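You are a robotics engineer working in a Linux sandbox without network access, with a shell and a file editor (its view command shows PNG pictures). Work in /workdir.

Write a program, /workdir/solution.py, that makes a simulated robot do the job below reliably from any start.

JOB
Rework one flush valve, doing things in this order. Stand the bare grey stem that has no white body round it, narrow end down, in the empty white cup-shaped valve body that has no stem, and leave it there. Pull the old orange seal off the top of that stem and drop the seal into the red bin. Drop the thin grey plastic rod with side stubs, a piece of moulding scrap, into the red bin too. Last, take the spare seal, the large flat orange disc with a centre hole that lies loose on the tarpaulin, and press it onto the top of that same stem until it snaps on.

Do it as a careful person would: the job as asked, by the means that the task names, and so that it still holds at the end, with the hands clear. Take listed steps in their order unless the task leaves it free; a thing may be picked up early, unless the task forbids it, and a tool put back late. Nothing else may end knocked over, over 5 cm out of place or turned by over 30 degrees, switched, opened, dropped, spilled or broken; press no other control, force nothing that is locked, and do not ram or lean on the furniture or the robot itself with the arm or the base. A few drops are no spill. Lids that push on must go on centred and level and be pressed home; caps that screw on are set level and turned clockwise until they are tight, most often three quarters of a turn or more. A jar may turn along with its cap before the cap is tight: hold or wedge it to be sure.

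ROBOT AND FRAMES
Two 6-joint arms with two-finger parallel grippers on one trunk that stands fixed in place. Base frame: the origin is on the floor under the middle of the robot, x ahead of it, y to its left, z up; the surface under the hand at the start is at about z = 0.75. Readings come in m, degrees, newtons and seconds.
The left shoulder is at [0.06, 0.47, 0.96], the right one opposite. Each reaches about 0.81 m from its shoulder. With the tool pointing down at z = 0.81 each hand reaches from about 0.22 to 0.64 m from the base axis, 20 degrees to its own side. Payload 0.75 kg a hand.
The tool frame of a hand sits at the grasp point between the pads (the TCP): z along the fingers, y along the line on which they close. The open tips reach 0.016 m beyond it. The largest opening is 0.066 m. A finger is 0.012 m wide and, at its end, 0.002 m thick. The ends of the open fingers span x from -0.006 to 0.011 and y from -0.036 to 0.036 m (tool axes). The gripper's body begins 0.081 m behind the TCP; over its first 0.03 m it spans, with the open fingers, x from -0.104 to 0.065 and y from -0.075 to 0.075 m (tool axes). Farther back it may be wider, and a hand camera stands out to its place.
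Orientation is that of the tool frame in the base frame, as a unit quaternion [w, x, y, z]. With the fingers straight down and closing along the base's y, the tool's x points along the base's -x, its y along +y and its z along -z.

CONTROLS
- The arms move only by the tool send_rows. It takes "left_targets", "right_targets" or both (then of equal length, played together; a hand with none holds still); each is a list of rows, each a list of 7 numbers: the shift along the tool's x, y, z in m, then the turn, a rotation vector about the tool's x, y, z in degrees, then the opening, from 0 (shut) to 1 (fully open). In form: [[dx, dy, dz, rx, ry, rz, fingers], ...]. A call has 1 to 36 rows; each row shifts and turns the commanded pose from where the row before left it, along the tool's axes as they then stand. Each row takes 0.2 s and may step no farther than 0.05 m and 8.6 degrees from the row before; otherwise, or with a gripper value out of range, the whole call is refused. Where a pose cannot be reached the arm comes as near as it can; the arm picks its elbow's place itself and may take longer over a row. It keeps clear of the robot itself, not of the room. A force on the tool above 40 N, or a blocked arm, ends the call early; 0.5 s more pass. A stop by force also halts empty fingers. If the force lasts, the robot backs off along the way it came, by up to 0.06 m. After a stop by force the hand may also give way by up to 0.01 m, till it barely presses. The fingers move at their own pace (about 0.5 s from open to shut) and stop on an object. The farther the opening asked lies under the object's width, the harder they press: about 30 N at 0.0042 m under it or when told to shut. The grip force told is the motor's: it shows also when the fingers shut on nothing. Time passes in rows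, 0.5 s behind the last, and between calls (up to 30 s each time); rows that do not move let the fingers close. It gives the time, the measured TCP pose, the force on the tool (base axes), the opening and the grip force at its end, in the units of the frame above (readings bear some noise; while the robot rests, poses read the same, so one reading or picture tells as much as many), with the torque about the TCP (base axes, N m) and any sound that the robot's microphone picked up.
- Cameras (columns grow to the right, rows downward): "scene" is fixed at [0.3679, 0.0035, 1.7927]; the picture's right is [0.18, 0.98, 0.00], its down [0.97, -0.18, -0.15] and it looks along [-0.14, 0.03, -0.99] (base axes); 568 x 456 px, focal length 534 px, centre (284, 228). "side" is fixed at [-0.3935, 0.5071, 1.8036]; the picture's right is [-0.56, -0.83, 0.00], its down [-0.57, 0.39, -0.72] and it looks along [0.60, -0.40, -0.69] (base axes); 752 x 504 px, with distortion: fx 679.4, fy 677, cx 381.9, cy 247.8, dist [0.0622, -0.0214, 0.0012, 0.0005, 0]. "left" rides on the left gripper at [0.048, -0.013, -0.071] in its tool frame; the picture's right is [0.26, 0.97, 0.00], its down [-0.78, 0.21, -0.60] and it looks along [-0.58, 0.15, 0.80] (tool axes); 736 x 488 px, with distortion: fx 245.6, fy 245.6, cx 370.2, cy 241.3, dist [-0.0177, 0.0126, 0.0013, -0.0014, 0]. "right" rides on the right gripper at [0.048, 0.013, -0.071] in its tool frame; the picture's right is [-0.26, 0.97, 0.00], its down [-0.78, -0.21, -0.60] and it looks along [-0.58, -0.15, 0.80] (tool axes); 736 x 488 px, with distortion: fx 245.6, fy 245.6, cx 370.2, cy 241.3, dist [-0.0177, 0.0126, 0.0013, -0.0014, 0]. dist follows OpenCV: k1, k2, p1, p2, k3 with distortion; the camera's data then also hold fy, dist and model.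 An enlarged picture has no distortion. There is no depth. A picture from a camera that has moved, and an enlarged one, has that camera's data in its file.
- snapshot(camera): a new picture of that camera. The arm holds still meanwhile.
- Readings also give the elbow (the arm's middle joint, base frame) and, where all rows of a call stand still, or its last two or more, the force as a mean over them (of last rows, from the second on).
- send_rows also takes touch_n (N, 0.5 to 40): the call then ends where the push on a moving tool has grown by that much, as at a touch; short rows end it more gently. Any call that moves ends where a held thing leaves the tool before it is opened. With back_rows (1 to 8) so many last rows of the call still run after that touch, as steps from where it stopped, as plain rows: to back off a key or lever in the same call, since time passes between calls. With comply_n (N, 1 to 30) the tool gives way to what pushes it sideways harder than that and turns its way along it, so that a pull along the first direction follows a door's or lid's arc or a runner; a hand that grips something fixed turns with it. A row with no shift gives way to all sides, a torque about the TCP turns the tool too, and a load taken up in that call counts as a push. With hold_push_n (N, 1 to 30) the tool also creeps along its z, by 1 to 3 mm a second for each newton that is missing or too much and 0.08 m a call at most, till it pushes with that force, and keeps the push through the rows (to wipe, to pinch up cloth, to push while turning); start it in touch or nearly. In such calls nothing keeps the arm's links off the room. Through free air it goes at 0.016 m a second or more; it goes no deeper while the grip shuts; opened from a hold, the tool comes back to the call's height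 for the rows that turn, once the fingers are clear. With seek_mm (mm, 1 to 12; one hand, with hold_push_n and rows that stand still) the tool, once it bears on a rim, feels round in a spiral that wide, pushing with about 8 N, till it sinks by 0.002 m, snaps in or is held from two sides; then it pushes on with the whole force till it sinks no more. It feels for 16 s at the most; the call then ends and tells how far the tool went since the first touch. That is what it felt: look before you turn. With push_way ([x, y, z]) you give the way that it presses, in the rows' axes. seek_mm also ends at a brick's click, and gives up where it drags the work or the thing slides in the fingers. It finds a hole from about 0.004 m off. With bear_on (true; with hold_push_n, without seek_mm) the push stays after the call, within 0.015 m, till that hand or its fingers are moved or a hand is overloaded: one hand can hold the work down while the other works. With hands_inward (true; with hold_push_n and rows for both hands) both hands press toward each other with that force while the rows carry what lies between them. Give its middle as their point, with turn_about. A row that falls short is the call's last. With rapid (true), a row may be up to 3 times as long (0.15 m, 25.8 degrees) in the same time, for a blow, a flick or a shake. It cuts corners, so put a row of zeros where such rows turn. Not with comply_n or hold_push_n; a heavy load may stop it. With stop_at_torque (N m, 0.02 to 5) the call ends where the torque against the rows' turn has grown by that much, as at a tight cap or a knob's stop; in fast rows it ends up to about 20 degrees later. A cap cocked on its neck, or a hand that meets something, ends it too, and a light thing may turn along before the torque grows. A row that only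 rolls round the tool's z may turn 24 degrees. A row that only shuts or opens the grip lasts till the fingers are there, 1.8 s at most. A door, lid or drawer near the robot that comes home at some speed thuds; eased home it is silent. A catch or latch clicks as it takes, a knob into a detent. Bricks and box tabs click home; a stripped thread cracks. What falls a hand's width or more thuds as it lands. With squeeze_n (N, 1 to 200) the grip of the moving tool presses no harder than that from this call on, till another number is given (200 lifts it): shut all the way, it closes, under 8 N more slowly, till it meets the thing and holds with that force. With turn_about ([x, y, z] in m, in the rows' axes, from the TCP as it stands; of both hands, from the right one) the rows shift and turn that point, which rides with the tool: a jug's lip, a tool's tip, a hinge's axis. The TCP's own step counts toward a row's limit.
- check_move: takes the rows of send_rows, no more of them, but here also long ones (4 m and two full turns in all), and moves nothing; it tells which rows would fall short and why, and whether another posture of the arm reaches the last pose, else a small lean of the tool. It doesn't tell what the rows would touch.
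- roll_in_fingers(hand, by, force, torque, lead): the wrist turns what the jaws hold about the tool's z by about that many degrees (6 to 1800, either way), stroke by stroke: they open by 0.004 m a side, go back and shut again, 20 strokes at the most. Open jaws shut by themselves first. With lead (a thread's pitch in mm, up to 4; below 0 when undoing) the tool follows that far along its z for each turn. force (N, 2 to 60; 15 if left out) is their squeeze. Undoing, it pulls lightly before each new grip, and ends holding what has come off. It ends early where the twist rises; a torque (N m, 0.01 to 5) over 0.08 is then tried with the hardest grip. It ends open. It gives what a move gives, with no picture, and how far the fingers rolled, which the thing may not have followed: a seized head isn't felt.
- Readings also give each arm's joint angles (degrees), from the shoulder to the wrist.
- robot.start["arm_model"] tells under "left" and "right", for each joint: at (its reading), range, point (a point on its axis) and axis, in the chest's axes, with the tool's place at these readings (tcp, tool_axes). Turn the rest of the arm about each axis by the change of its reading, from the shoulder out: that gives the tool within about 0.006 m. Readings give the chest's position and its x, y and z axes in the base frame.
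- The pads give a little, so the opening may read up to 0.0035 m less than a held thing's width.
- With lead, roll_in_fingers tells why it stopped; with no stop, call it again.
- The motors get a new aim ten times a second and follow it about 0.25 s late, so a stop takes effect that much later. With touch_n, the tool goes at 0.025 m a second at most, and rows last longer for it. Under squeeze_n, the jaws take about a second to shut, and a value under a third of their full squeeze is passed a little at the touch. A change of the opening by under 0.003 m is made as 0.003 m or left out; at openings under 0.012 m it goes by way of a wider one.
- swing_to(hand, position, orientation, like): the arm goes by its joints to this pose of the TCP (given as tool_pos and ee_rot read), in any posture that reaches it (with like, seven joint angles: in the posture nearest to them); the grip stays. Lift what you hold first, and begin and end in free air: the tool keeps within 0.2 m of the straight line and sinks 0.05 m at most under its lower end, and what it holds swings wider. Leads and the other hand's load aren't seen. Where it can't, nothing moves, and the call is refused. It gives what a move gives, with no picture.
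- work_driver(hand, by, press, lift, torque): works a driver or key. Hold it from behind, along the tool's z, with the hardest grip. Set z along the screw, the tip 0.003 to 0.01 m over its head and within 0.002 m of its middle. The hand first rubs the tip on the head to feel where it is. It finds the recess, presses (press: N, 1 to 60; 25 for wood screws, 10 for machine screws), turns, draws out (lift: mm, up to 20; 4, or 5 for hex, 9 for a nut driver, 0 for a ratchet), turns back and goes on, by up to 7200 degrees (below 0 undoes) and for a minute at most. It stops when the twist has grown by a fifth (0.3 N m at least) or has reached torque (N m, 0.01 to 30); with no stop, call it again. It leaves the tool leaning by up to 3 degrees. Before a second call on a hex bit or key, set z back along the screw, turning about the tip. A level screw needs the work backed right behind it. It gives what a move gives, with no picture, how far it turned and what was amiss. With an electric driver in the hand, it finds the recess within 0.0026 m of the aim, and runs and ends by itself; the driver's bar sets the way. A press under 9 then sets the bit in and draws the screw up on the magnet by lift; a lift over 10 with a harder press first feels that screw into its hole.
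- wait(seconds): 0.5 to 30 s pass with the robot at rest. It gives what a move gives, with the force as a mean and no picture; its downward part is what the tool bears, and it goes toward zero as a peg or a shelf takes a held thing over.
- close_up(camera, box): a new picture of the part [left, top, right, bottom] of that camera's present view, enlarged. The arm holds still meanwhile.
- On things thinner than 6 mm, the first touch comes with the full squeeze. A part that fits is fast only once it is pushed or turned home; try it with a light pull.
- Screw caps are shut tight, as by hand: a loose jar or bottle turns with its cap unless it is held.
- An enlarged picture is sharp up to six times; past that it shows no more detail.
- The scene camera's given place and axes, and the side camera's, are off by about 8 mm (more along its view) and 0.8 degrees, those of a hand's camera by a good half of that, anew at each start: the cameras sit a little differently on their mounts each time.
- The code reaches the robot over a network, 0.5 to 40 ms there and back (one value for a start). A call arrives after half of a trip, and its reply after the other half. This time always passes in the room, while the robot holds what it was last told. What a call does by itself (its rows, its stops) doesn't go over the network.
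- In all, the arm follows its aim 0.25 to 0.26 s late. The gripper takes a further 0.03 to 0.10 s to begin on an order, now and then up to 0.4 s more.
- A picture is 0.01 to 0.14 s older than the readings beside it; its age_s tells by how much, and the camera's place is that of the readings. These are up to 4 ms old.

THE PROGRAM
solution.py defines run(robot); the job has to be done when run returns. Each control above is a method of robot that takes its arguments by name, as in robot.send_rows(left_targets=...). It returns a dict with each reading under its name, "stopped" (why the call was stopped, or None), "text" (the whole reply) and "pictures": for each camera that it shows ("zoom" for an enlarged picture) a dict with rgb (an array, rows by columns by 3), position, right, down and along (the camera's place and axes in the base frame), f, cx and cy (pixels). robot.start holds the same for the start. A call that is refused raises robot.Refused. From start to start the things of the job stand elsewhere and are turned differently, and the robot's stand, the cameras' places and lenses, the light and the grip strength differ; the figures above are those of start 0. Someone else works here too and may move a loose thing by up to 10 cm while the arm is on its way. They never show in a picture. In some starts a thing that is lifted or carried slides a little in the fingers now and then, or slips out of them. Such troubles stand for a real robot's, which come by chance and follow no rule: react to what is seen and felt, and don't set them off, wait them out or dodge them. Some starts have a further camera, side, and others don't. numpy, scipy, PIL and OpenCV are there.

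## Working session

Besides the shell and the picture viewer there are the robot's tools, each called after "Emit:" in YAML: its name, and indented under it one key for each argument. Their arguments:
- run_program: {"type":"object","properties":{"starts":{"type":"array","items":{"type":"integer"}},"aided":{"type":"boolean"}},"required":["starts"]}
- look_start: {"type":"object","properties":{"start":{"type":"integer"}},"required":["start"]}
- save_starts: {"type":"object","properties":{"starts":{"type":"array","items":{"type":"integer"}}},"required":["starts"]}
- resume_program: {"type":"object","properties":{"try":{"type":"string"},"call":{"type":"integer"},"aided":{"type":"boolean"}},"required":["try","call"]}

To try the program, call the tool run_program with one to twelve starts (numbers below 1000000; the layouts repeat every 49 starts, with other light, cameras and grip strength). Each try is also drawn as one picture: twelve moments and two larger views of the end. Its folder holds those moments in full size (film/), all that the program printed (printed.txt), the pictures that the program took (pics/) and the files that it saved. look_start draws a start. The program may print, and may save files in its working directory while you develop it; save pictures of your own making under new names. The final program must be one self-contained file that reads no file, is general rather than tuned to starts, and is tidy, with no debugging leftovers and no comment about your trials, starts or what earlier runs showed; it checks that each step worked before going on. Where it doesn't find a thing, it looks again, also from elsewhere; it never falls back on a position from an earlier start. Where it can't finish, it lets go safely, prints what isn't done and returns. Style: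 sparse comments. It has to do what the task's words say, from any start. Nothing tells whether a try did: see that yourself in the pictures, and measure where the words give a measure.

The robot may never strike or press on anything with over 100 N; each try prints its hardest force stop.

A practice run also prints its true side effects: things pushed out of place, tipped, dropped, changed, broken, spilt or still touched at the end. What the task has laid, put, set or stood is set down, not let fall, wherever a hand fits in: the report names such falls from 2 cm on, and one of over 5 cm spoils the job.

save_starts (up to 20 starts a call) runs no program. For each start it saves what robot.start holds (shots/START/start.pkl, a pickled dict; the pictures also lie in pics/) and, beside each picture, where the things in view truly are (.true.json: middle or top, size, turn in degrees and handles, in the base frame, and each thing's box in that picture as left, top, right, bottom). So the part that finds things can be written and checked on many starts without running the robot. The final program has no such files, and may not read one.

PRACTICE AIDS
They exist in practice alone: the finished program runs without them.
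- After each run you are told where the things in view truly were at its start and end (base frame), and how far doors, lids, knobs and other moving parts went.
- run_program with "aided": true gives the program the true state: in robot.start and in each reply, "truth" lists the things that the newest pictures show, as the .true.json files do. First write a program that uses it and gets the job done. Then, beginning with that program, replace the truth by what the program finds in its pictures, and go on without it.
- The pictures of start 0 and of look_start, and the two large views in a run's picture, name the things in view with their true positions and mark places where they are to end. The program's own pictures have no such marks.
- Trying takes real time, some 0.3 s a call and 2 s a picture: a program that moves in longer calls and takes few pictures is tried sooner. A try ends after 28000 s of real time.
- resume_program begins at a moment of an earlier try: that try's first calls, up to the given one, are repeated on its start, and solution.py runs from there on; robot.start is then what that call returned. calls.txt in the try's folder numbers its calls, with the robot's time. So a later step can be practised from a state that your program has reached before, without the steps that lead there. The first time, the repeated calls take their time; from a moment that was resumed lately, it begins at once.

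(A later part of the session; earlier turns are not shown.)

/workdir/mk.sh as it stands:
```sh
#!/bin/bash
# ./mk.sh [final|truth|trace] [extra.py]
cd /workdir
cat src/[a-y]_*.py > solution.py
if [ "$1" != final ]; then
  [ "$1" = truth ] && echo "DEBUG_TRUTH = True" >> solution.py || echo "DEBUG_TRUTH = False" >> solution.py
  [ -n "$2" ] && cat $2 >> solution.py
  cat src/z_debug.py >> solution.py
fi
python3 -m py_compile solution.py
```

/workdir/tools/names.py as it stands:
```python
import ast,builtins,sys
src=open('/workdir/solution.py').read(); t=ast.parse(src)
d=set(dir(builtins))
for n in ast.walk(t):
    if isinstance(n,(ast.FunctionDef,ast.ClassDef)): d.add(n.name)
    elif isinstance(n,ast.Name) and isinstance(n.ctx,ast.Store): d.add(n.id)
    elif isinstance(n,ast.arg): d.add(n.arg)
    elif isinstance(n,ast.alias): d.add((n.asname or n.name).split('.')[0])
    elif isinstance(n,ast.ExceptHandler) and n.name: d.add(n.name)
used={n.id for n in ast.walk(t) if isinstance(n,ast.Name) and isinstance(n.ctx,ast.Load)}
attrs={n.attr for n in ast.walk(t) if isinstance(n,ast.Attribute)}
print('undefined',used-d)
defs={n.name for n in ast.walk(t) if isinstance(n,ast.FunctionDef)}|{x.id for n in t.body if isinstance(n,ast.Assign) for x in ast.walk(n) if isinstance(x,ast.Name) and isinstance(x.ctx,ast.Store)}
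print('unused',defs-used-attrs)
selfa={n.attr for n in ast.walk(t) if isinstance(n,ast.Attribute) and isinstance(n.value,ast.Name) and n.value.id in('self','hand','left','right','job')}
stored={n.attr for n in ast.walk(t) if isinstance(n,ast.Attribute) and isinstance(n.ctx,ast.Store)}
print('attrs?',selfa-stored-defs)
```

```bash
cd /workdir && ./mk.sh final && python3 tools/names.py && wc -l solution.py && awk 'length>120' solution.py | wc -l && grep -c '#' solution.py && grep -n -i 'debug\|trace\|open(\|pickle\|imwrite\|truth' solution.py | head; md5sum solution.py
```

```text
undefined set()
unused {'__init__', 'run'}
attrs? set()
1650 solution.py
0
16
831:def into_the_open(room, hand, grasp, centre, pitch):
1451:        shift = into_the_open(room, hand, grasp, centre, pitch)
58e00e72e7f0b5a23f48acf2c3171f86  solution.py
```

Emit:
run_program:
  starts: [1295,1296,1297,1298,1299,1300,1301,1302,1303,1304,1305,1306]

```text
start 1295: the program ran to its end; ended at 425 s after 511 calls; force stops 0; side effects: none; picture: runs/083_start1295/film.png
truly, at the start (base frame, m): pull-out valve stem middle [0.43, 0.13, 0.869], turned -90.0 degrees; take-apart flush valve middle [0.35, 0.27, 0.809], turned -90.0 degrees; orange seal middle [0.43, 0.13, 0.985], turned -90.0 degrees; reject bin middle [0.32, -0.12, 0.812], turned 0.0 degrees; plastic sprue middle [0.33, 0.124, 0.753], turned 58.0 degrees; spare seal middle [0.5, 0.25, 0.752], turned -90.0 degrees; rubber washer middle [0.527, -0.063, 0.79], turned 25.0 degrees; rubber washer middle [0.507, -0.086, 0.778], turned 122.0 degrees; rubber washer middle [0.514, -0.092, 0.778], turned 87.0 degrees; rubber washer middle [0.538, -0.055, 0.789], turned 144.0 degrees; rubber washer middle [0.521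, -0.102, 0.779], turned 82.0 degrees; rubber washer middle [0.527, -0.111, 0.779], turned -179.0 degrees; rubber washer middle [0.536, -0.123, 0.778], turned -121.0 degrees; rubber washer middle [0.589, -0.084, 0.806], turned -51.0 degrees; rubber washer middle [0.548, -0.133, 0.776], turned -64.0 degrees; rubber washer middle [0.562, -0.089, 0.774], turned -118.0 degrees
truly, at the end (base frame, m): pull-out valve stem middle [0.347, 0.271, 0.869], turned -84.0 degrees; take-apart flush valve middle [0.346, 0.271, 0.809], turned -95.0 degrees; orange seal middle [0.31, -0.091, 0.756], turned -100.0 degrees; reject bin middle [0.32, -0.12, 0.812], turned 0.0 degrees; plastic sprue middle [0.26, -0.119, 0.757], turned -53.0 degrees; spare seal middle [0.347, 0.271, 0.985], turned -97.0 degrees; finished flush valve middle [0.428, 0.677, 0.809], turned -170.0 degrees; valve stem middle [0.423, 0.671, 0.807], slid to 0.0015 (shut 0.0, open -0.032)
truly, parts that move: valve stem slides from 0 (shut) to -32 (open) mm: 1.5 at the start, 0.4 to 1.5 on the way, 1.5 at the end
Done.

start 1296: the program ran to its end; ended at 406 s after 461 calls; force stops 0; side effects: none; picture: runs/083_start1296/film.png
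truly, at the start (base frame, m): pull-out valve stem middle [0.43, 0.13, 0.869], turned -90.0 degrees; take-apart flush valve middle [0.35, 0.27, 0.809], turned -90.0 degrees; orange seal middle [0.43, 0.13, 0.985], turned -90.0 degrees; reject bin middle [0.32, -0.12, 0.812], turned 0.0 degrees; plastic sprue middle [0.363, 0.154, 0.753], turned -84.0 degrees; rubber washer middle [0.507, -0.086, 0.778], turned 122.0 degrees; rubber washer middle [0.527, -0.063, 0.79], turned 25.0 degrees; rubber washer middle [0.514, -0.092, 0.778], turned 87.0 degrees; rubber washer middle [0.538, -0.054, 0.789], turned 144.0 degrees; rubber washer middle [0.521, -0.102, 0.779], turned 82.0 degrees; rubber washer middle [0.527, -0.11, 0.779], turned -179.0 degrees; rubber washer middle [0.536, -0.123, 0.778], turned -121.0 degrees; rubber washer middle [0.589, -0.084, 0.806], turned -51.0 degrees; rubber washer middle [0.548, -0.133, 0.776], turned -64.0 degrees; rubber washer middle [0.562, -0.089, 0.774], turned -118.0 degrees; rubber washer middle [0.562, -0.051, 0.753], turned -99.0 degrees
truly, at the end (base frame, m): pull-out valve stem middle [0.352, 0.275, 0.869], turned -79.0 degrees; take-apart flush valve middle [0.351, 0.274, 0.809], turned -90.0 degrees; orange seal middle [0.292, -0.112, 0.756], turned -96.0 degrees; reject bin middle [0.32, -0.12, 0.812], turned 0.0 degrees; plastic sprue middle [0.372, -0.103, 0.757], turned -95.0 degrees; spare seal middle [0.352, 0.275, 0.985], turned -143.0 degrees; finished flush valve middle [0.428, 0.677, 0.809], turned -170.0 degrees; valve stem middle [0.423, 0.671, 0.807], slid to 0.0015 (shut 0.0, open -0.032)
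truly, parts that move: valve stem slides from 0 (shut) to -32 (open) mm: 1.5 at the start, 0.4 to 1.5 on the way, 1.5 at the end
Done.

start 1297: the program ran to its end; ended at 469 s after 542 calls; force stops 0; side effects: none; picture: runs/083_start1297/film.png
truly, at the start (base frame, m): pull-out valve stem middle [0.53, 0.08, 0.869], turned -90.0 degrees; take-apart flush valve middle [0.45, 0.22, 0.809], turned -90.0 degrees; orange seal middle [0.53, 0.08, 0.985], turned -90.0 degrees; reject bin middle [0.42, -0.17, 0.812], turned 0.0 degrees; plastic sprue middle [0.297, 0.028, 0.753], turned 70.0 degrees; spare seal middle [0.6, 0.2, 0.752], turned -90.0 degrees
truly, at the end (base frame, m): pull-out valve stem middle [0.44, 0.216, 0.869], turned -82.0 degrees; take-apart flush valve middle [0.439, 0.216, 0.809], turned -93.0 degrees; orange seal middle [0.412, -0.152, 0.756], turned -103.0 degrees; reject bin middle [0.42, -0.17, 0.812], turned 0.0 degrees; plastic sprue middle [0.398, -0.229, 0.757], turned -64.0 degrees; spare seal middle [0.44, 0.216, 0.985], turned -102.0 degrees; finished flush valve middle [0.528, 0.627, 0.809], turned -170.0 degrees; valve stem middle [0.523, 0.621, 0.807], slid to 0.0015 (shut 0.0, open -0.032)
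truly, parts that move: valve stem slides from 0 (shut) to -32 (open) mm: 1.5 at the start, 0.4 to 1.5 on the way, 1.5 at the end
Done.

start 1298: the program ran to its end; ended at 503 s after 582 calls; force stops 0; side effects: none; picture: runs/083_start1298/film.png
truly, at the start (base frame, m): pull-out valve stem middle [0.48, 0.13, 0.869], turned -90.0 degrees; take-apart flush valve middle [0.4, 0.27, 0.809], turned -90.0 degrees; orange seal middle [0.48, 0.13, 0.985], turned -90.0 degrees; reject bin middle [0.37, -0.12, 0.812], turned 0.0 degrees; plastic sprue middle [0.407, 0.114, 0.753], turned 97.0 degrees; spare seal middle [0.55, 0.25, 0.752], turned -90.0 degrees; rubber washer middle [0.557, -0.086, 0.778], turned 122.0 degrees; rubber washer middle [0.577, -0.063, 0.79], turned 25.0 degrees; rubber washer middle [0.564, -0.092, 0.778], turned 87.0 degrees; rubber washer middle [0.588, -0.054, 0.789], turned 144.0 degrees; rubber washer middle [0.571, -0.102, 0.779], turned 82.0 degrees; rubber washer middle [0.577, -0.11, 0.779], turned -179.0 degrees; rubber washer middle [0.586, -0.123, 0.778], turned -121.0 degrees
truly, at the end (base frame, m): pull-out valve stem middle [0.403, 0.276, 0.869], turned -79.0 degrees; take-apart flush valve middle [0.403, 0.275, 0.809], turned -91.0 degrees; orange seal middle [0.349, -0.101, 0.756], turned -95.0 degrees; reject bin middle [0.37, -0.12, 0.812], turned 0.0 degrees; plastic sprue middle [0.314, -0.139, 0.757], turned -51.0 degrees; spare seal middle [0.403, 0.276, 0.985], turned -103.0 degrees; finished flush valve middle [0.478, 0.677, 0.809], turned -170.0 degrees; valve stem middle [0.473, 0.671, 0.807], slid to 0.0015 (shut 0.0, open -0.032)
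truly, parts that move: valve stem slides from 0 (shut) to -32 (open) mm: 1.5 at the start, 0.4 to 1.5 on the way, 1.5 at the end
Done.

start 1299: the program ran to its end; ended at 376 s after 435 calls; force stops 0; side effects: none; picture: runs/083_start1299/film.png
truly, at the start (base frame, m): pull-out valve stem middle [0.43, 0.08, 0.869], turned -90.0 degrees; take-apart flush valve middle [0.35, 0.22, 0.809], turned -90.0 degrees; orange seal middle [0.43, 0.08, 0.985], turned -90.0 degrees; reject bin middle [0.32, -0.17, 0.812], turned 0.0 degrees; plastic sprue middle [0.234, 0.07, 0.753], turned 121.0 degrees; rubber washer middle [0.527, -0.113, 0.79], turned 25.0 degrees; rubber washer middle [0.507, -0.136, 0.778], turned 122.0 degrees; rubber washer middle [0.514, -0.142, 0.778], turned 87.0 degrees; rubber washer middle [0.538, -0.104, 0.789], turned 144.0 degrees; rubber washer middle [0.521, -0.152, 0.779], turned 82.0 degrees; rubber washer middle [0.527, -0.16, 0.779], turned -179.0 degrees; rubber washer middle [0.536, -0.173, 0.778], turned -121.0 degrees; rubber washer middle [0.589, -0.134, 0.806], turned -51.0 degrees; spare seal middle [0.5, 0.2, 0.752], turned -90.0 degrees; rubber washer middle [0.548, -0.183, 0.776], turned -64.0 degrees; rubber washer middle [0.562, -0.139, 0.774], turned -118.0 degrees
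truly, at the end (base frame, m): pull-out valve stem middle [0.347, 0.208, 0.869], turned -87.0 degrees; take-apart flush valve middle [0.346, 0.207, 0.809], turned -94.0 degrees; orange seal middle [0.324, -0.134, 0.756], turned -111.0 degrees; reject bin middle [0.32, -0.17, 0.812], turned 0.0 degrees; plastic sprue middle [0.243, -0.131, 0.757], turned 86.0 degrees; spare seal middle [0.347, 0.208, 0.985], turned -100.0 degrees; finished flush valve middle [0.428, 0.627, 0.809], turned -170.0 degrees; valve stem middle [0.423, 0.621, 0.807], slid to 0.0015 (shut 0.0, open -0.032); rubber washer middle [0.43, 0.744, 0.87], turned -111.0 degrees; valve base middle [0.433, 0.743, 0.872], turned -111.0 degrees; valve base middle [0.482, 0.698, 0.837], turned -170.0 degrees; rubber washer middle [0.48, 0.695, 0.836], turned -170.0 degrees; valve base middle [0.547, -0.347, 0.784], turned 131.0 degrees
truly, parts that move: valve stem slides from 0 (shut) to -32 (open) mm: 1.5 at the start, 0.4 to 1.5 on the way, 1.5 at the end
Done.

start 1300: the program ran to its end; ended at 392 s after 452 calls; force stops 0; side effects: none; picture: runs/083_start1300/film.png
truly, at the start (base frame, m): pull-out valve stem middle [0.43, 0.13, 0.869], turned -90.0 degrees; take-apart flush valve middle [0.35, 0.27, 0.809], turned -90.0 degrees; orange seal middle [0.43, 0.13, 0.985], turned -90.0 degrees; reject bin middle [0.32, -0.12, 0.812], turned 0.0 degrees; plastic sprue middle [0.315, 0.133, 0.753], turned -31.0 degrees; rubber washer middle [0.527, -0.063, 0.79], turned 25.0 degrees; rubber washer middle [0.507, -0.086, 0.778], turned 122.0 degrees; rubber washer middle [0.514, -0.092, 0.778], turned 87.0 degrees; rubber washer middle [0.538, -0.054, 0.789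], turned 144.0 degrees; rubber washer middle [0.521, -0.102, 0.779], turned 82.0 degrees; rubber washer middle [0.527, -0.11, 0.779], turned -179.0 degrees; spare seal middle [0.5, 0.25, 0.752], turned -90.0 degrees; rubber washer middle [0.536, -0.123, 0.778], turned -121.0 degrees; rubber washer middle [0.589, -0.084, 0.806], turned -51.0 degrees; rubber washer middle [0.548, -0.133, 0.776], turned -64.0 degrees; rubber washer middle [0.562, -0.089, 0.774], turned -118.0 degrees
truly, at the end (base frame, m): pull-out valve stem middle [0.351, 0.275, 0.869], turned -82.0 degrees; take-apart flush valve middle [0.351, 0.275, 0.809], turned -93.0 degrees; orange seal middle [0.305, -0.095, 0.756], turned -103.0 degrees; reject bin middle [0.32, -0.12, 0.812], turned 0.0 degrees; plastic sprue middle [0.312, -0.101, 0.761], turned -69.0 degrees; spare seal middle [0.351, 0.275, 0.985], turned -142.0 degrees; finished flush valve middle [0.428, 0.677, 0.809], turned -170.0 degrees; valve stem middle [0.423, 0.671, 0.807], slid to 0.0015 (shut 0.0, open -0.032)
truly, parts that move: valve stem slides from 0 (shut) to -32 (open) mm: 1.5 at the start, 0.4 to 1.5 on the way, 1.5 at the end
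Done.

start 1301: the program ran to its end; ended at 545 s after 627 calls; force stops 0; side effects: none; picture: runs/083_start1301/film.png
truly, at the start (base frame, m): pull-out valve stem middle [0.53, 0.08, 0.869], turned -90.0 degrees; take-apart flush valve middle [0.45, 0.22, 0.809], turned -90.0 degrees; orange seal middle [0.53, 0.08, 0.985], turned -90.0 degrees; reject bin middle [0.42, -0.17, 0.812], turned 0.0 degrees; plastic sprue middle [0.3, 0.031, 0.753], turned 150.0 degrees
truly, at the end (base frame, m): pull-out valve stem middle [0.454, 0.231, 0.869], turned -82.0 degrees; take-apart flush valve middle [0.454, 0.231, 0.809], turned -93.0 degrees; orange seal middle [0.417, -0.154, 0.756], turned -102.0 degrees; reject bin middle [0.42, -0.17, 0.812], turned 0.0 degrees; plastic sprue middle [0.439, -0.181, 0.761], turned -58.0 degrees; spare seal middle [0.454, 0.231, 0.985], turned -108.0 degrees; finished flush valve middle [0.528, 0.627, 0.809], turned -170.0 degrees; valve stem middle [0.523, 0.621, 0.807], slid to 0.0015 (shut 0.0, open -0.032)
truly, parts that move: valve stem slides from 0 (shut) to -32 (open) mm: 1.5 at the start, 0.4 to 1.5 on the way, 1.5 at the end
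Done.

start 1302: the program ran to its end; ended at 385 s after 446 calls; force stops 0; side effects: none; picture: runs/083_start1302/film.png
truly, at the start (base frame, m): pull-out valve stem middle [0.43, 0.08, 0.869], turned -90.0 degrees; take-apart flush valve middle [0.35, 0.22, 0.809], turned -90.0 degrees; orange seal middle [0.43, 0.08, 0.985], turned -90.0 degrees; reject bin middle [0.32, -0.17, 0.812], turned 0.0 degrees; plastic sprue middle [0.274, 0.083, 0.753], turned 44.0 degrees; rubber washer middle [0.527, -0.113, 0.79], turned 25.0 degrees; rubber washer middle [0.507, -0.136, 0.778], turned 122.0 degrees; rubber washer middle [0.514, -0.142, 0.778], turned 87.0 degrees; rubber washer middle [0.538, -0.105, 0.789], turned 144.0 degrees; rubber washer middle [0.521, -0.152, 0.779], turned 82.0 degrees; rubber washer middle [0.527, -0.161, 0.779], turned -179.0 degrees; rubber washer middle [0.536, -0.173, 0.778], turned -121.0 degrees; rubber washer middle [0.589, -0.134, 0.806], turned -51.0 degrees; rubber washer middle [0.548, -0.183, 0.776], turned -64.0 degrees; rubber washer middle [0.562, -0.139, 0.774], turned -118.0 degrees; spare seal middle [0.5, 0.2, 0.752], turned -90.0 degrees
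truly, at the end (base frame, m): pull-out valve stem middle [0.35, 0.223, 0.869], turned -83.0 degrees; take-apart flush valve middle [0.349, 0.223, 0.809], turned -94.0 degrees; orange seal middle [0.314, -0.139, 0.756], turned -108.0 degrees; reject bin middle [0.32, -0.17, 0.813], turned 0.0 degrees; plastic sprue middle [0.304, -0.146, 0.761], turned 110.0 degrees; spare seal middle [0.35, 0.223, 0.985], turned -162.0 degrees; finished flush valve middle [0.428, 0.627, 0.809], turned -170.0 degrees; valve stem middle [0.423, 0.621, 0.807], slid to 0.0015 (shut 0.0, open -0.032); rubber washer middle [0.43, 0.744, 0.87], turned -111.0 degrees; valve base middle [0.433, 0.742, 0.872], turned -111.0 degrees; valve base middle [0.482, 0.697, 0.837], turned -170.0 degrees; valve base middle [0.547, -0.347, 0.784], turned 131.0 degrees
truly, parts that move: valve stem slides from 0 (shut) to -32 (open) mm: 1.5 at the start, 0.4 to 1.5 on the way, 1.5 at the end
Done.

start 1303: the program ran to its end; ended at 400 s after 470 calls; force stops 0; side effects: none; picture: runs/083_start1303/film.png
truly, at the start (base frame, m): pull-out valve stem middle [0.43, 0.08, 0.869], turned -90.0 degrees; take-apart flush valve middle [0.35, 0.22, 0.809], turned -90.0 degrees; orange seal middle [0.43, 0.08, 0.985], turned -90.0 degrees; reject bin middle [0.32, -0.17, 0.812], turned 0.0 degrees; plastic sprue middle [0.301, 0.049, 0.753], turned -39.0 degrees; rubber washer middle [0.527, -0.113, 0.79], turned 25.0 degrees; rubber washer middle [0.507, -0.136, 0.778], turned 122.0 degrees; spare seal middle [0.5, 0.2, 0.752], turned -90.0 degrees; rubber washer middle [0.514, -0.142, 0.778], turned 87.0 degrees; rubber washer middle [0.538, -0.104, 0.789], turned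 144.0 degrees; rubber washer middle [0.521, -0.152, 0.779], turned 82.0 degrees; rubber washer middle [0.527, -0.16, 0.779], turned -179.0 degrees; rubber washer middle [0.536, -0.173, 0.778], turned -121.0 degrees; rubber washer middle [0.589, -0.134, 0.806], turned -51.0 degrees; rubber washer middle [0.548, -0.183, 0.776], turned -64.0 degrees; rubber washer middle [0.562, -0.139, 0.774], turned -118.0 degrees
truly, at the end (base frame, m): pull-out valve stem middle [0.353, 0.23, 0.869], turned -83.0 degrees; take-apart flush valve middle [0.353, 0.23, 0.809], turned -94.0 degrees; orange seal middle [0.29, -0.129, 0.756], turned -107.0 degrees; reject bin middle [0.32, -0.17, 0.812], turned 0.0 degrees; plastic sprue middle [0.323, -0.124, 0.757], turned -77.0 degrees; spare seal middle [0.353, 0.23, 0.985], turned -28.0 degrees; finished flush valve middle [0.428, 0.627, 0.809], turned -170.0 degrees; valve stem middle [0.423, 0.621, 0.807], slid to 0.0015 (shut 0.0, open -0.032); rubber washer middle [0.43, 0.744, 0.87], turned -111.0 degrees; valve base middle [0.433, 0.743, 0.872], turned -111.0 degrees; valve base middle [0.547, -0.347, 0.784], turned 131.0 degrees; valve base middle [0.482, 0.698, 0.837], turned -170.0 degrees
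truly, parts that move: valve stem slides from 0 (shut) to -32 (open) mm: 1.5 at the start, 0.4 to 1.5 on the way, 1.5 at the end
Done.

start 1304: the program ran to its end; ended at 392 s after 433 calls; force stops 0; side effects: none; picture: runs/083_start1304/film.png
truly, at the start (base frame, m): pull-out valve stem middle [0.43, 0.08, 0.869], turned -90.0 degrees; take-apart flush valve middle [0.35, 0.22, 0.809], turned -90.0 degrees; orange seal middle [0.43, 0.08, 0.985], turned -90.0 degrees; reject bin middle [0.32, -0.17, 0.812], turned 0.0 degrees; plastic sprue middle [0.294, 0.121, 0.753], turned -129.0 degrees; spare seal middle [0.5, 0.2, 0.752], turned -90.0 degrees; rubber washer middle [0.527, -0.113, 0.79], turned 25.0 degrees; rubber washer middle [0.507, -0.136, 0.778], turned 122.0 degrees; rubber washer middle [0.538, -0.105, 0.789], turned 144.0 degrees; rubber washer middle [0.514, -0.142, 0.778], turned 87.0 degrees; rubber washer middle [0.521, -0.152, 0.779], turned 82.0 degrees; rubber washer middle [0.527, -0.161, 0.779], turned -179.0 degrees; rubber washer middle [0.536, -0.173, 0.778], turned -121.0 degrees; rubber washer middle [0.589, -0.134, 0.806], turned -51.0 degrees; rubber washer middle [0.562, -0.139, 0.774], turned -118.0 degrees; rubber washer middle [0.548, -0.183, 0.776], turned -64.0 degrees
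truly, at the end (base frame, m): pull-out valve stem middle [0.351, 0.222, 0.869], turned -85.0 degrees; take-apart flush valve middle [0.35, 0.222, 0.809], turned -95.0 degrees; orange seal middle [0.302, -0.141, 0.756], turned -110.0 degrees; reject bin middle [0.32, -0.17, 0.812], turned 0.0 degrees; plastic sprue middle [0.357, -0.134, 0.757], turned -70.0 degrees; spare seal middle [0.351, 0.222, 0.985], turned -160.0 degrees; finished flush valve middle [0.428, 0.627, 0.809], turned -170.0 degrees; valve stem middle [0.423, 0.621, 0.807], slid to 0.0015 (shut 0.0, open -0.032); rubber washer middle [0.43, 0.744, 0.87], turned -111.0 degrees; valve base middle [0.433, 0.742, 0.872], turned -111.0 degrees; valve base middle [0.547, -0.347, 0.784], turned 131.0 degrees; valve base middle [0.482, 0.697, 0.837], turned -170.0 degrees
truly, parts that move: valve stem slides from 0 (shut) to -32 (open) mm: 1.5 at the start, 0.4 to 1.5 on the way, 1.5 at the end
Done.

start 1305: the program ran to its end; ended at 545 s after 695 calls; force stops 0; side effects: none; picture: runs/083_start1305/film.png
truly, at the start (base frame, m): pull-out valve stem middle [0.43, 0.08, 0.869], turned -90.0 degrees; take-apart flush valve middle [0.35, 0.22, 0.809], turned -90.0 degrees; orange seal middle [0.43, 0.08, 0.985], turned -90.0 degrees; reject bin middle [0.32, -0.17, 0.812], turned 0.0 degrees; plastic sprue middle [0.321, 0.11, 0.753], turned -112.0 degrees; rubber washer middle [0.527, -0.113, 0.79], turned 25.0 degrees; rubber washer middle [0.507, -0.136, 0.778], turned 122.0 degrees; spare seal middle [0.5, 0.2, 0.752], turned -90.0 degrees; rubber washer middle [0.538, -0.105, 0.789], turned 144.0 degrees; rubber washer middle [0.514, -0.142, 0.778],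 turned 87.0 degrees; rubber washer middle [0.521, -0.152, 0.779], turned 82.0 degrees; rubber washer middle [0.527, -0.161, 0.779], turned -179.0 degrees; rubber washer middle [0.536, -0.173, 0.778], turned -121.0 degrees; rubber washer middle [0.589, -0.134, 0.806], turned -51.0 degrees; rubber washer middle [0.562, -0.139, 0.774], turned -118.0 degrees; rubber washer middle [0.548, -0.183, 0.776], turned -64.0 degrees
truly, at the end (base frame, m): pull-out valve stem middle [0.351, 0.218, 0.869], turned -82.0 degrees; take-apart flush valve middle [0.35, 0.217, 0.809], turned -94.0 degrees; orange seal middle [0.296, -0.149, 0.756], turned -107.0 degrees; reject bin middle [0.32, -0.17, 0.812], turned 0.0 degrees; plastic sprue middle [0.316, -0.193, 0.76], turned -73.0 degrees; spare seal middle [0.351, 0.218, 0.985], turned -144.0 degrees; finished flush valve middle [0.428, 0.627, 0.809], turned -170.0 degrees; valve stem middle [0.423, 0.621, 0.807], slid to 0.0015 (shut 0.0, open -0.032); valve base middle [0.433, 0.742, 0.872], turned -111.0 degrees; valve base middle [0.547, -0.347, 0.784], turned 131.0 degrees
truly, parts that move: valve stem slides from 0 (shut) to -32 (open) mm: 1.5 at the start, 0.4 to 1.5 on the way, 1.5 at the end
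Done.

start 1306: the program ran to its end; ended at 395 s after 458 calls; force stops 0; side effects: none; picture: runs/083_start1306/film.png
truly, at the start (base frame, m): pull-out valve stem middle [0.48, 0.08, 0.869], turned -90.0 degrees; take-apart flush valve middle [0.4, 0.22, 0.809], turned -90.0 degrees; orange seal middle [0.48, 0.08, 0.985], turned -90.0 degrees; reject bin middle [0.37, -0.17, 0.812], turned 0.0 degrees; plastic sprue middle [0.336, 0.036, 0.753], turned 103.0 degrees; rubber washer middle [0.557, -0.136, 0.778], turned 122.0 degrees; rubber washer middle [0.577, -0.113, 0.79], turned 25.0 degrees; spare seal middle [0.55, 0.2, 0.752], turned -90.0 degrees; rubber washer middle [0.564, -0.142, 0.778], turned 87.0 degrees; rubber washer middle [0.588, -0.104, 0.789], turned 144.0 degrees; rubber washer middle [0.571, -0.152, 0.779], turned 82.0 degrees; rubber washer middle [0.577, -0.16, 0.779], turned -179.0 degrees
truly, at the end (base frame, m): pull-out valve stem middle [0.396, 0.222, 0.869], turned -84.0 degrees; take-apart flush valve middle [0.395, 0.221, 0.809], turned -95.0 degrees; orange seal middle [0.377, -0.14, 0.756], turned -106.0 degrees; reject bin middle [0.37, -0.17, 0.813], turned 0.0 degrees; plastic sprue middle [0.365, -0.128, 0.761], turned 119.0 degrees; spare seal middle [0.396, 0.222, 0.985], turned -38.0 degrees; finished flush valve middle [0.478, 0.627, 0.809], turned -170.0 degrees; valve stem middle [0.473, 0.621, 0.807], slid to 0.0015 (shut 0.0, open -0.032)
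truly, parts that move: valve stem slides from 0 (shut) to -32 (open) mm: 1.5 at the start, 0.4 to 1.5 on the way, 1.5 at the end
Done.
```

```bash
cd /workdir && md5sum solution.py && for d in runs/083_start*; do echo "$d: $(tr '\n' '|' < $d/printed.txt | cut -c1-300)"; done; ls runs/083_start1305 runs/083_start1305/film | head -40
```

```text
58e00e72e7f0b5a23f48acf2c3171f86  solution.py
runs/083_start1295: Done.|
runs/083_start1296: Done.|
runs/083_start1297: Done.|
runs/083_start1298: Done.|
runs/083_start1299: Done.|
runs/083_start1300: Done.|
runs/083_start1301: Done.|
runs/083_start1302: Done.|
runs/083_start1303: Done.|
runs/083_start1304: Done.|
runs/083_start1305: Done.|
runs/083_start1306: Done.|
runs/083_start1305:
calls.txt
film
film.png
pics
printed.txt
solution.py

runs/083_start1305/film:
00_0s.png
01_20s.png
02_48s.png
03_83s.png
04_117s.png
05_162s.png
06_216s.png
07_274s.png
08_328s.png
09_404s.png
10_473s.png
11_545s.png
```

View /workdir/runs/083_start1305/film.png

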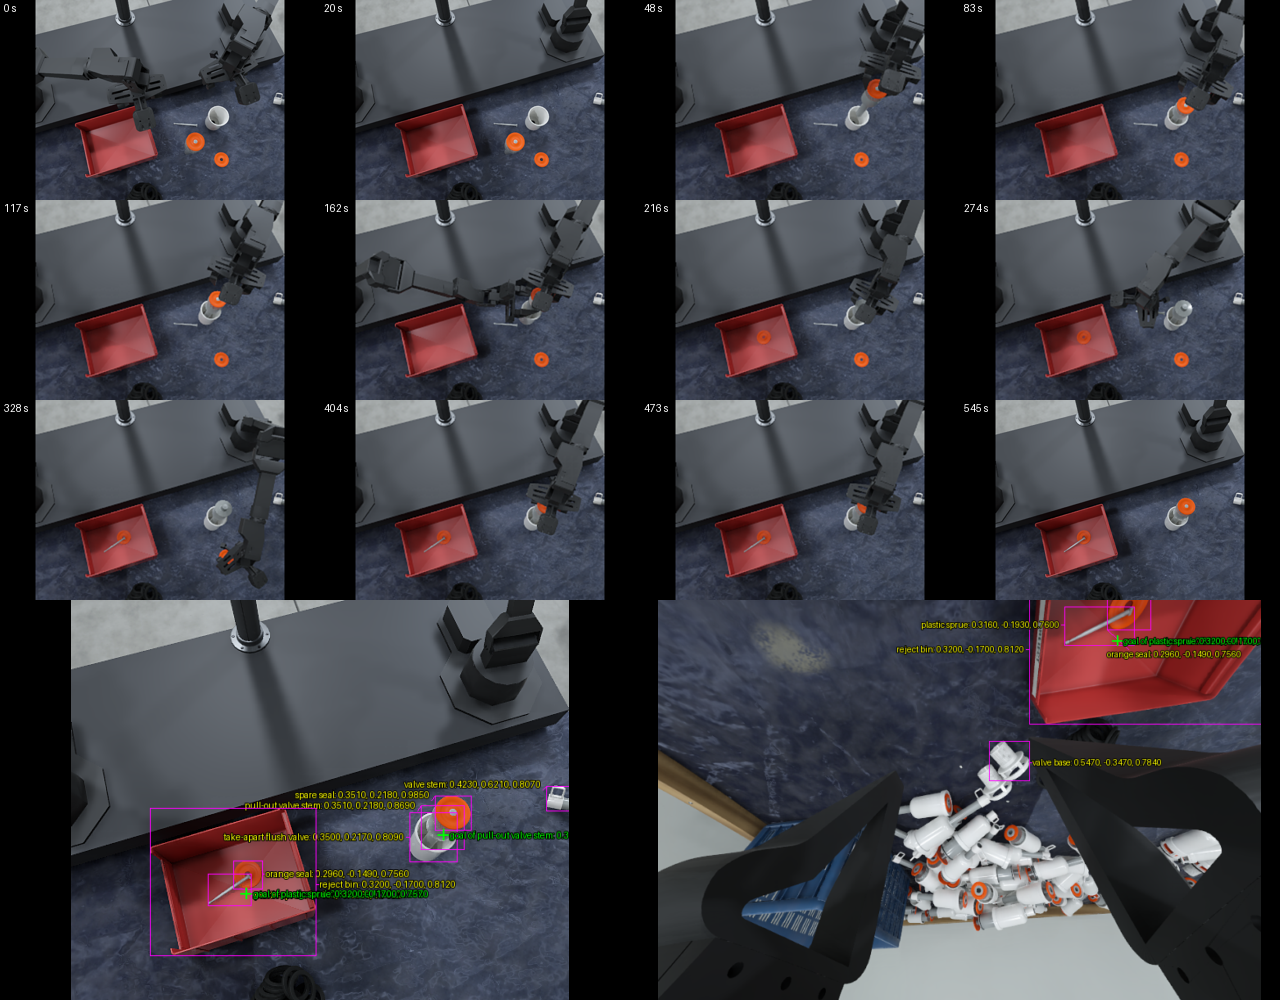

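```bash
cd /workdir && head -5 runs/083_start1305/calls.txt | cut -c1-250; for d in runs/083_start*; do echo "$d: lines $(wc -l < $d/calls.txt) slip $(grep -ci 'slip\|left the\|lost\|leaves' $d/calls.txt) thud $(grep -ci 'thud' $d/calls.txt) click $(grep -ci 'click\|snap[^s]' $d/calls.txt) pics $(ls $d/pics | grep -c png)"; done; cut -d' ' -f3- runs/083_start13*/calls.txt | sed 's/[0-9.-]\+/N/g' | sort | uniq -c | sort -rn | head -20 | cut -c1-200
```

```text
1 1.6 s send_rows
2 1.6 s close_up
3 3.3 s send_rows
4 3.3 s close_up
5 7.2 s send_rows
runs/083_start1295: lines 511 slip 0 thud 0 click 0 pics 82
runs/083_start1296: lines 461 slip 0 thud 0 click 0 pics 81
runs/083_start1297: lines 542 slip 0 thud 0 click 0 pics 80
runs/083_start1298: lines 582 slip 0 thud 0 click 0 pics 85
runs/083_start1299: lines 435 slip 0 thud 0 click 0 pics 74
runs/083_start1300: lines 452 slip 0 thud 0 click 0 pics 80
runs/083_start1301: lines 627 slip 0 thud 0 click 0 pics 87
runs/083_start1302: lines 446 slip 0 thud 0 click 0 pics 82
runs/083_start1303: lines 470 slip 0 thud 0 click 0 pics 88
runs/083_start1304: lines 433 slip 0 thud 0 click 0 pics 79
runs/083_start1305: lines 695 slip 0 thud 0 click 0 pics 106
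runs/083_start1306: lines 458 slip 0 thud 0 click 0 pics 86
   2987 s send_rows
    489 s close_up
     91 s snapshot
     14 s swing_to
```

View /workdir/runs/083_start1301/film.png

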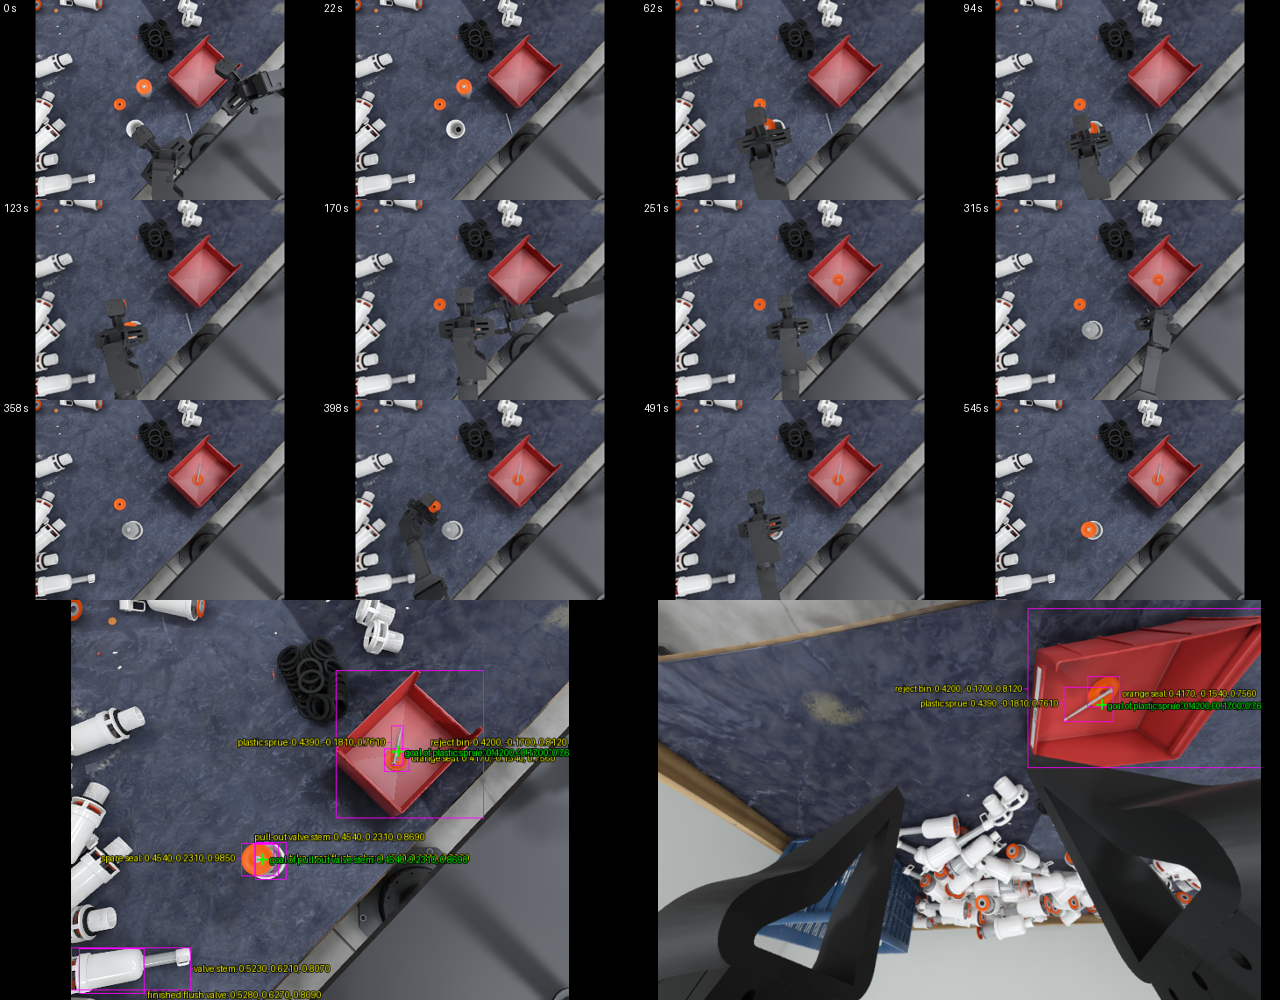

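View /workdir/runs/083_start1298/film.png

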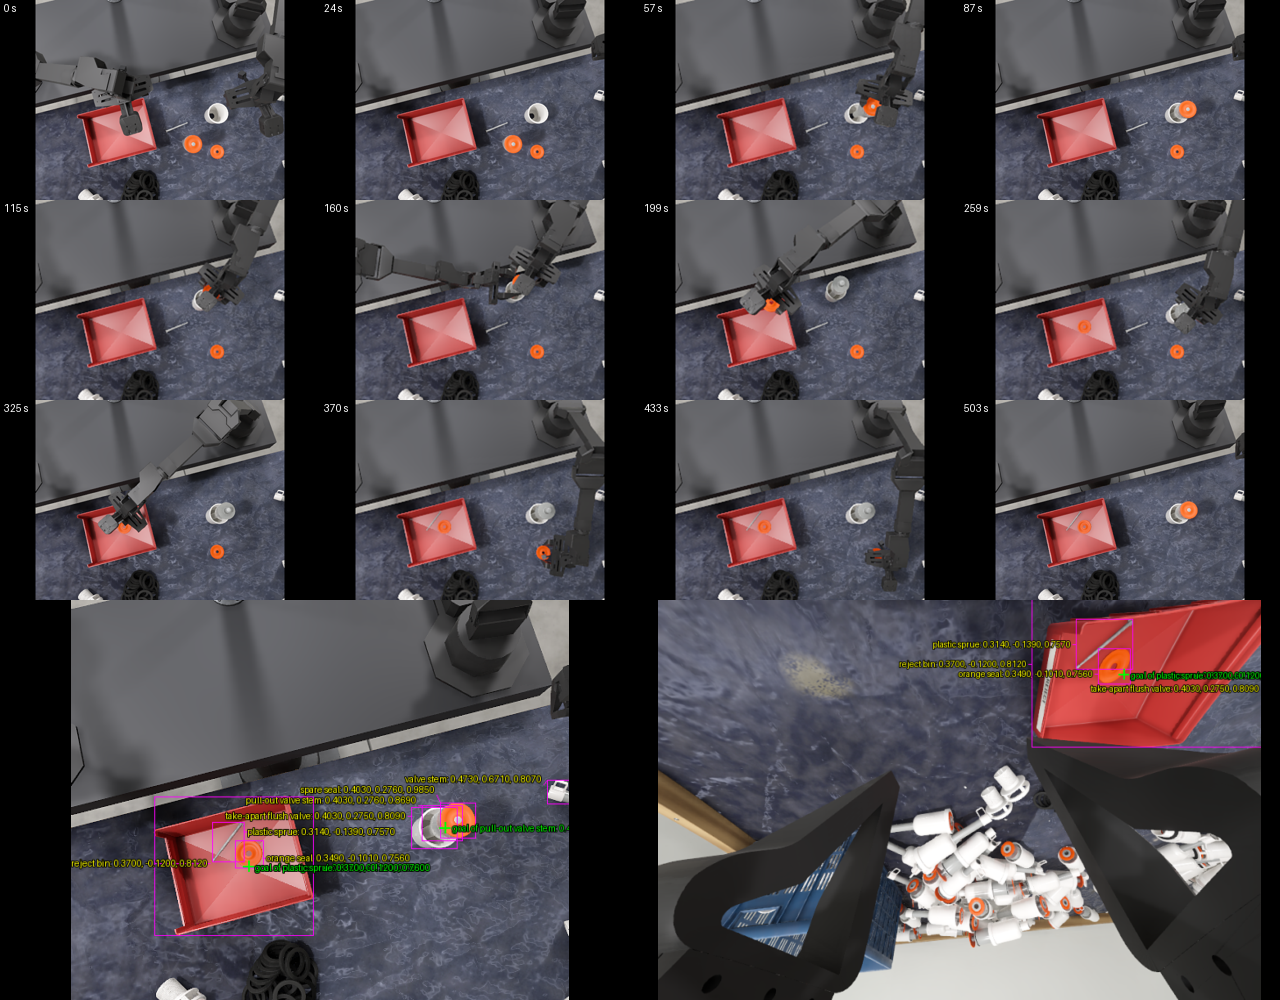

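```bash
cd /workdir && python3 - <<'E'
import glob,os
from PIL import Image, ImageDraw
for st,t0,t1 in ((1298,345,470),(1305,320,545)):
    d=f'runs/083_start{st}'
    times={int(l.split()[0]):float(l.split()[1]) for l in open(d+'/calls.txt')}
    fs=sorted(glob.glob(d+'/pics/*.png'))
    print(st,len(fs),[os.path.basename(f) for f in fs[-3:]])
    n=36
    sel=fs[-n:]
    W,H=213,150
    im=Image.new('RGB',(W*6,H*6))
    for i,f in enumerate(sel):
        p=Image.open(f).convert('RGB'); p.thumbnail((W,H))
        im.paste(p,((i%6)*W,(i//6)*H))
        ImageDraw.Draw(im).text(((i%6)*W+2,(i//6)*H+2),os.path.basename(f)[:-4],fill=(255,255,0))
    im.save(f'/tmp/sheet_{st}.png')
E
```

```text
1298 85 ['613_zoom.png', '622_zoom.png', '623_zoom.png']
1305 106 ['730_zoom.png', '738_zoom.png', '739_zoom.png']
```

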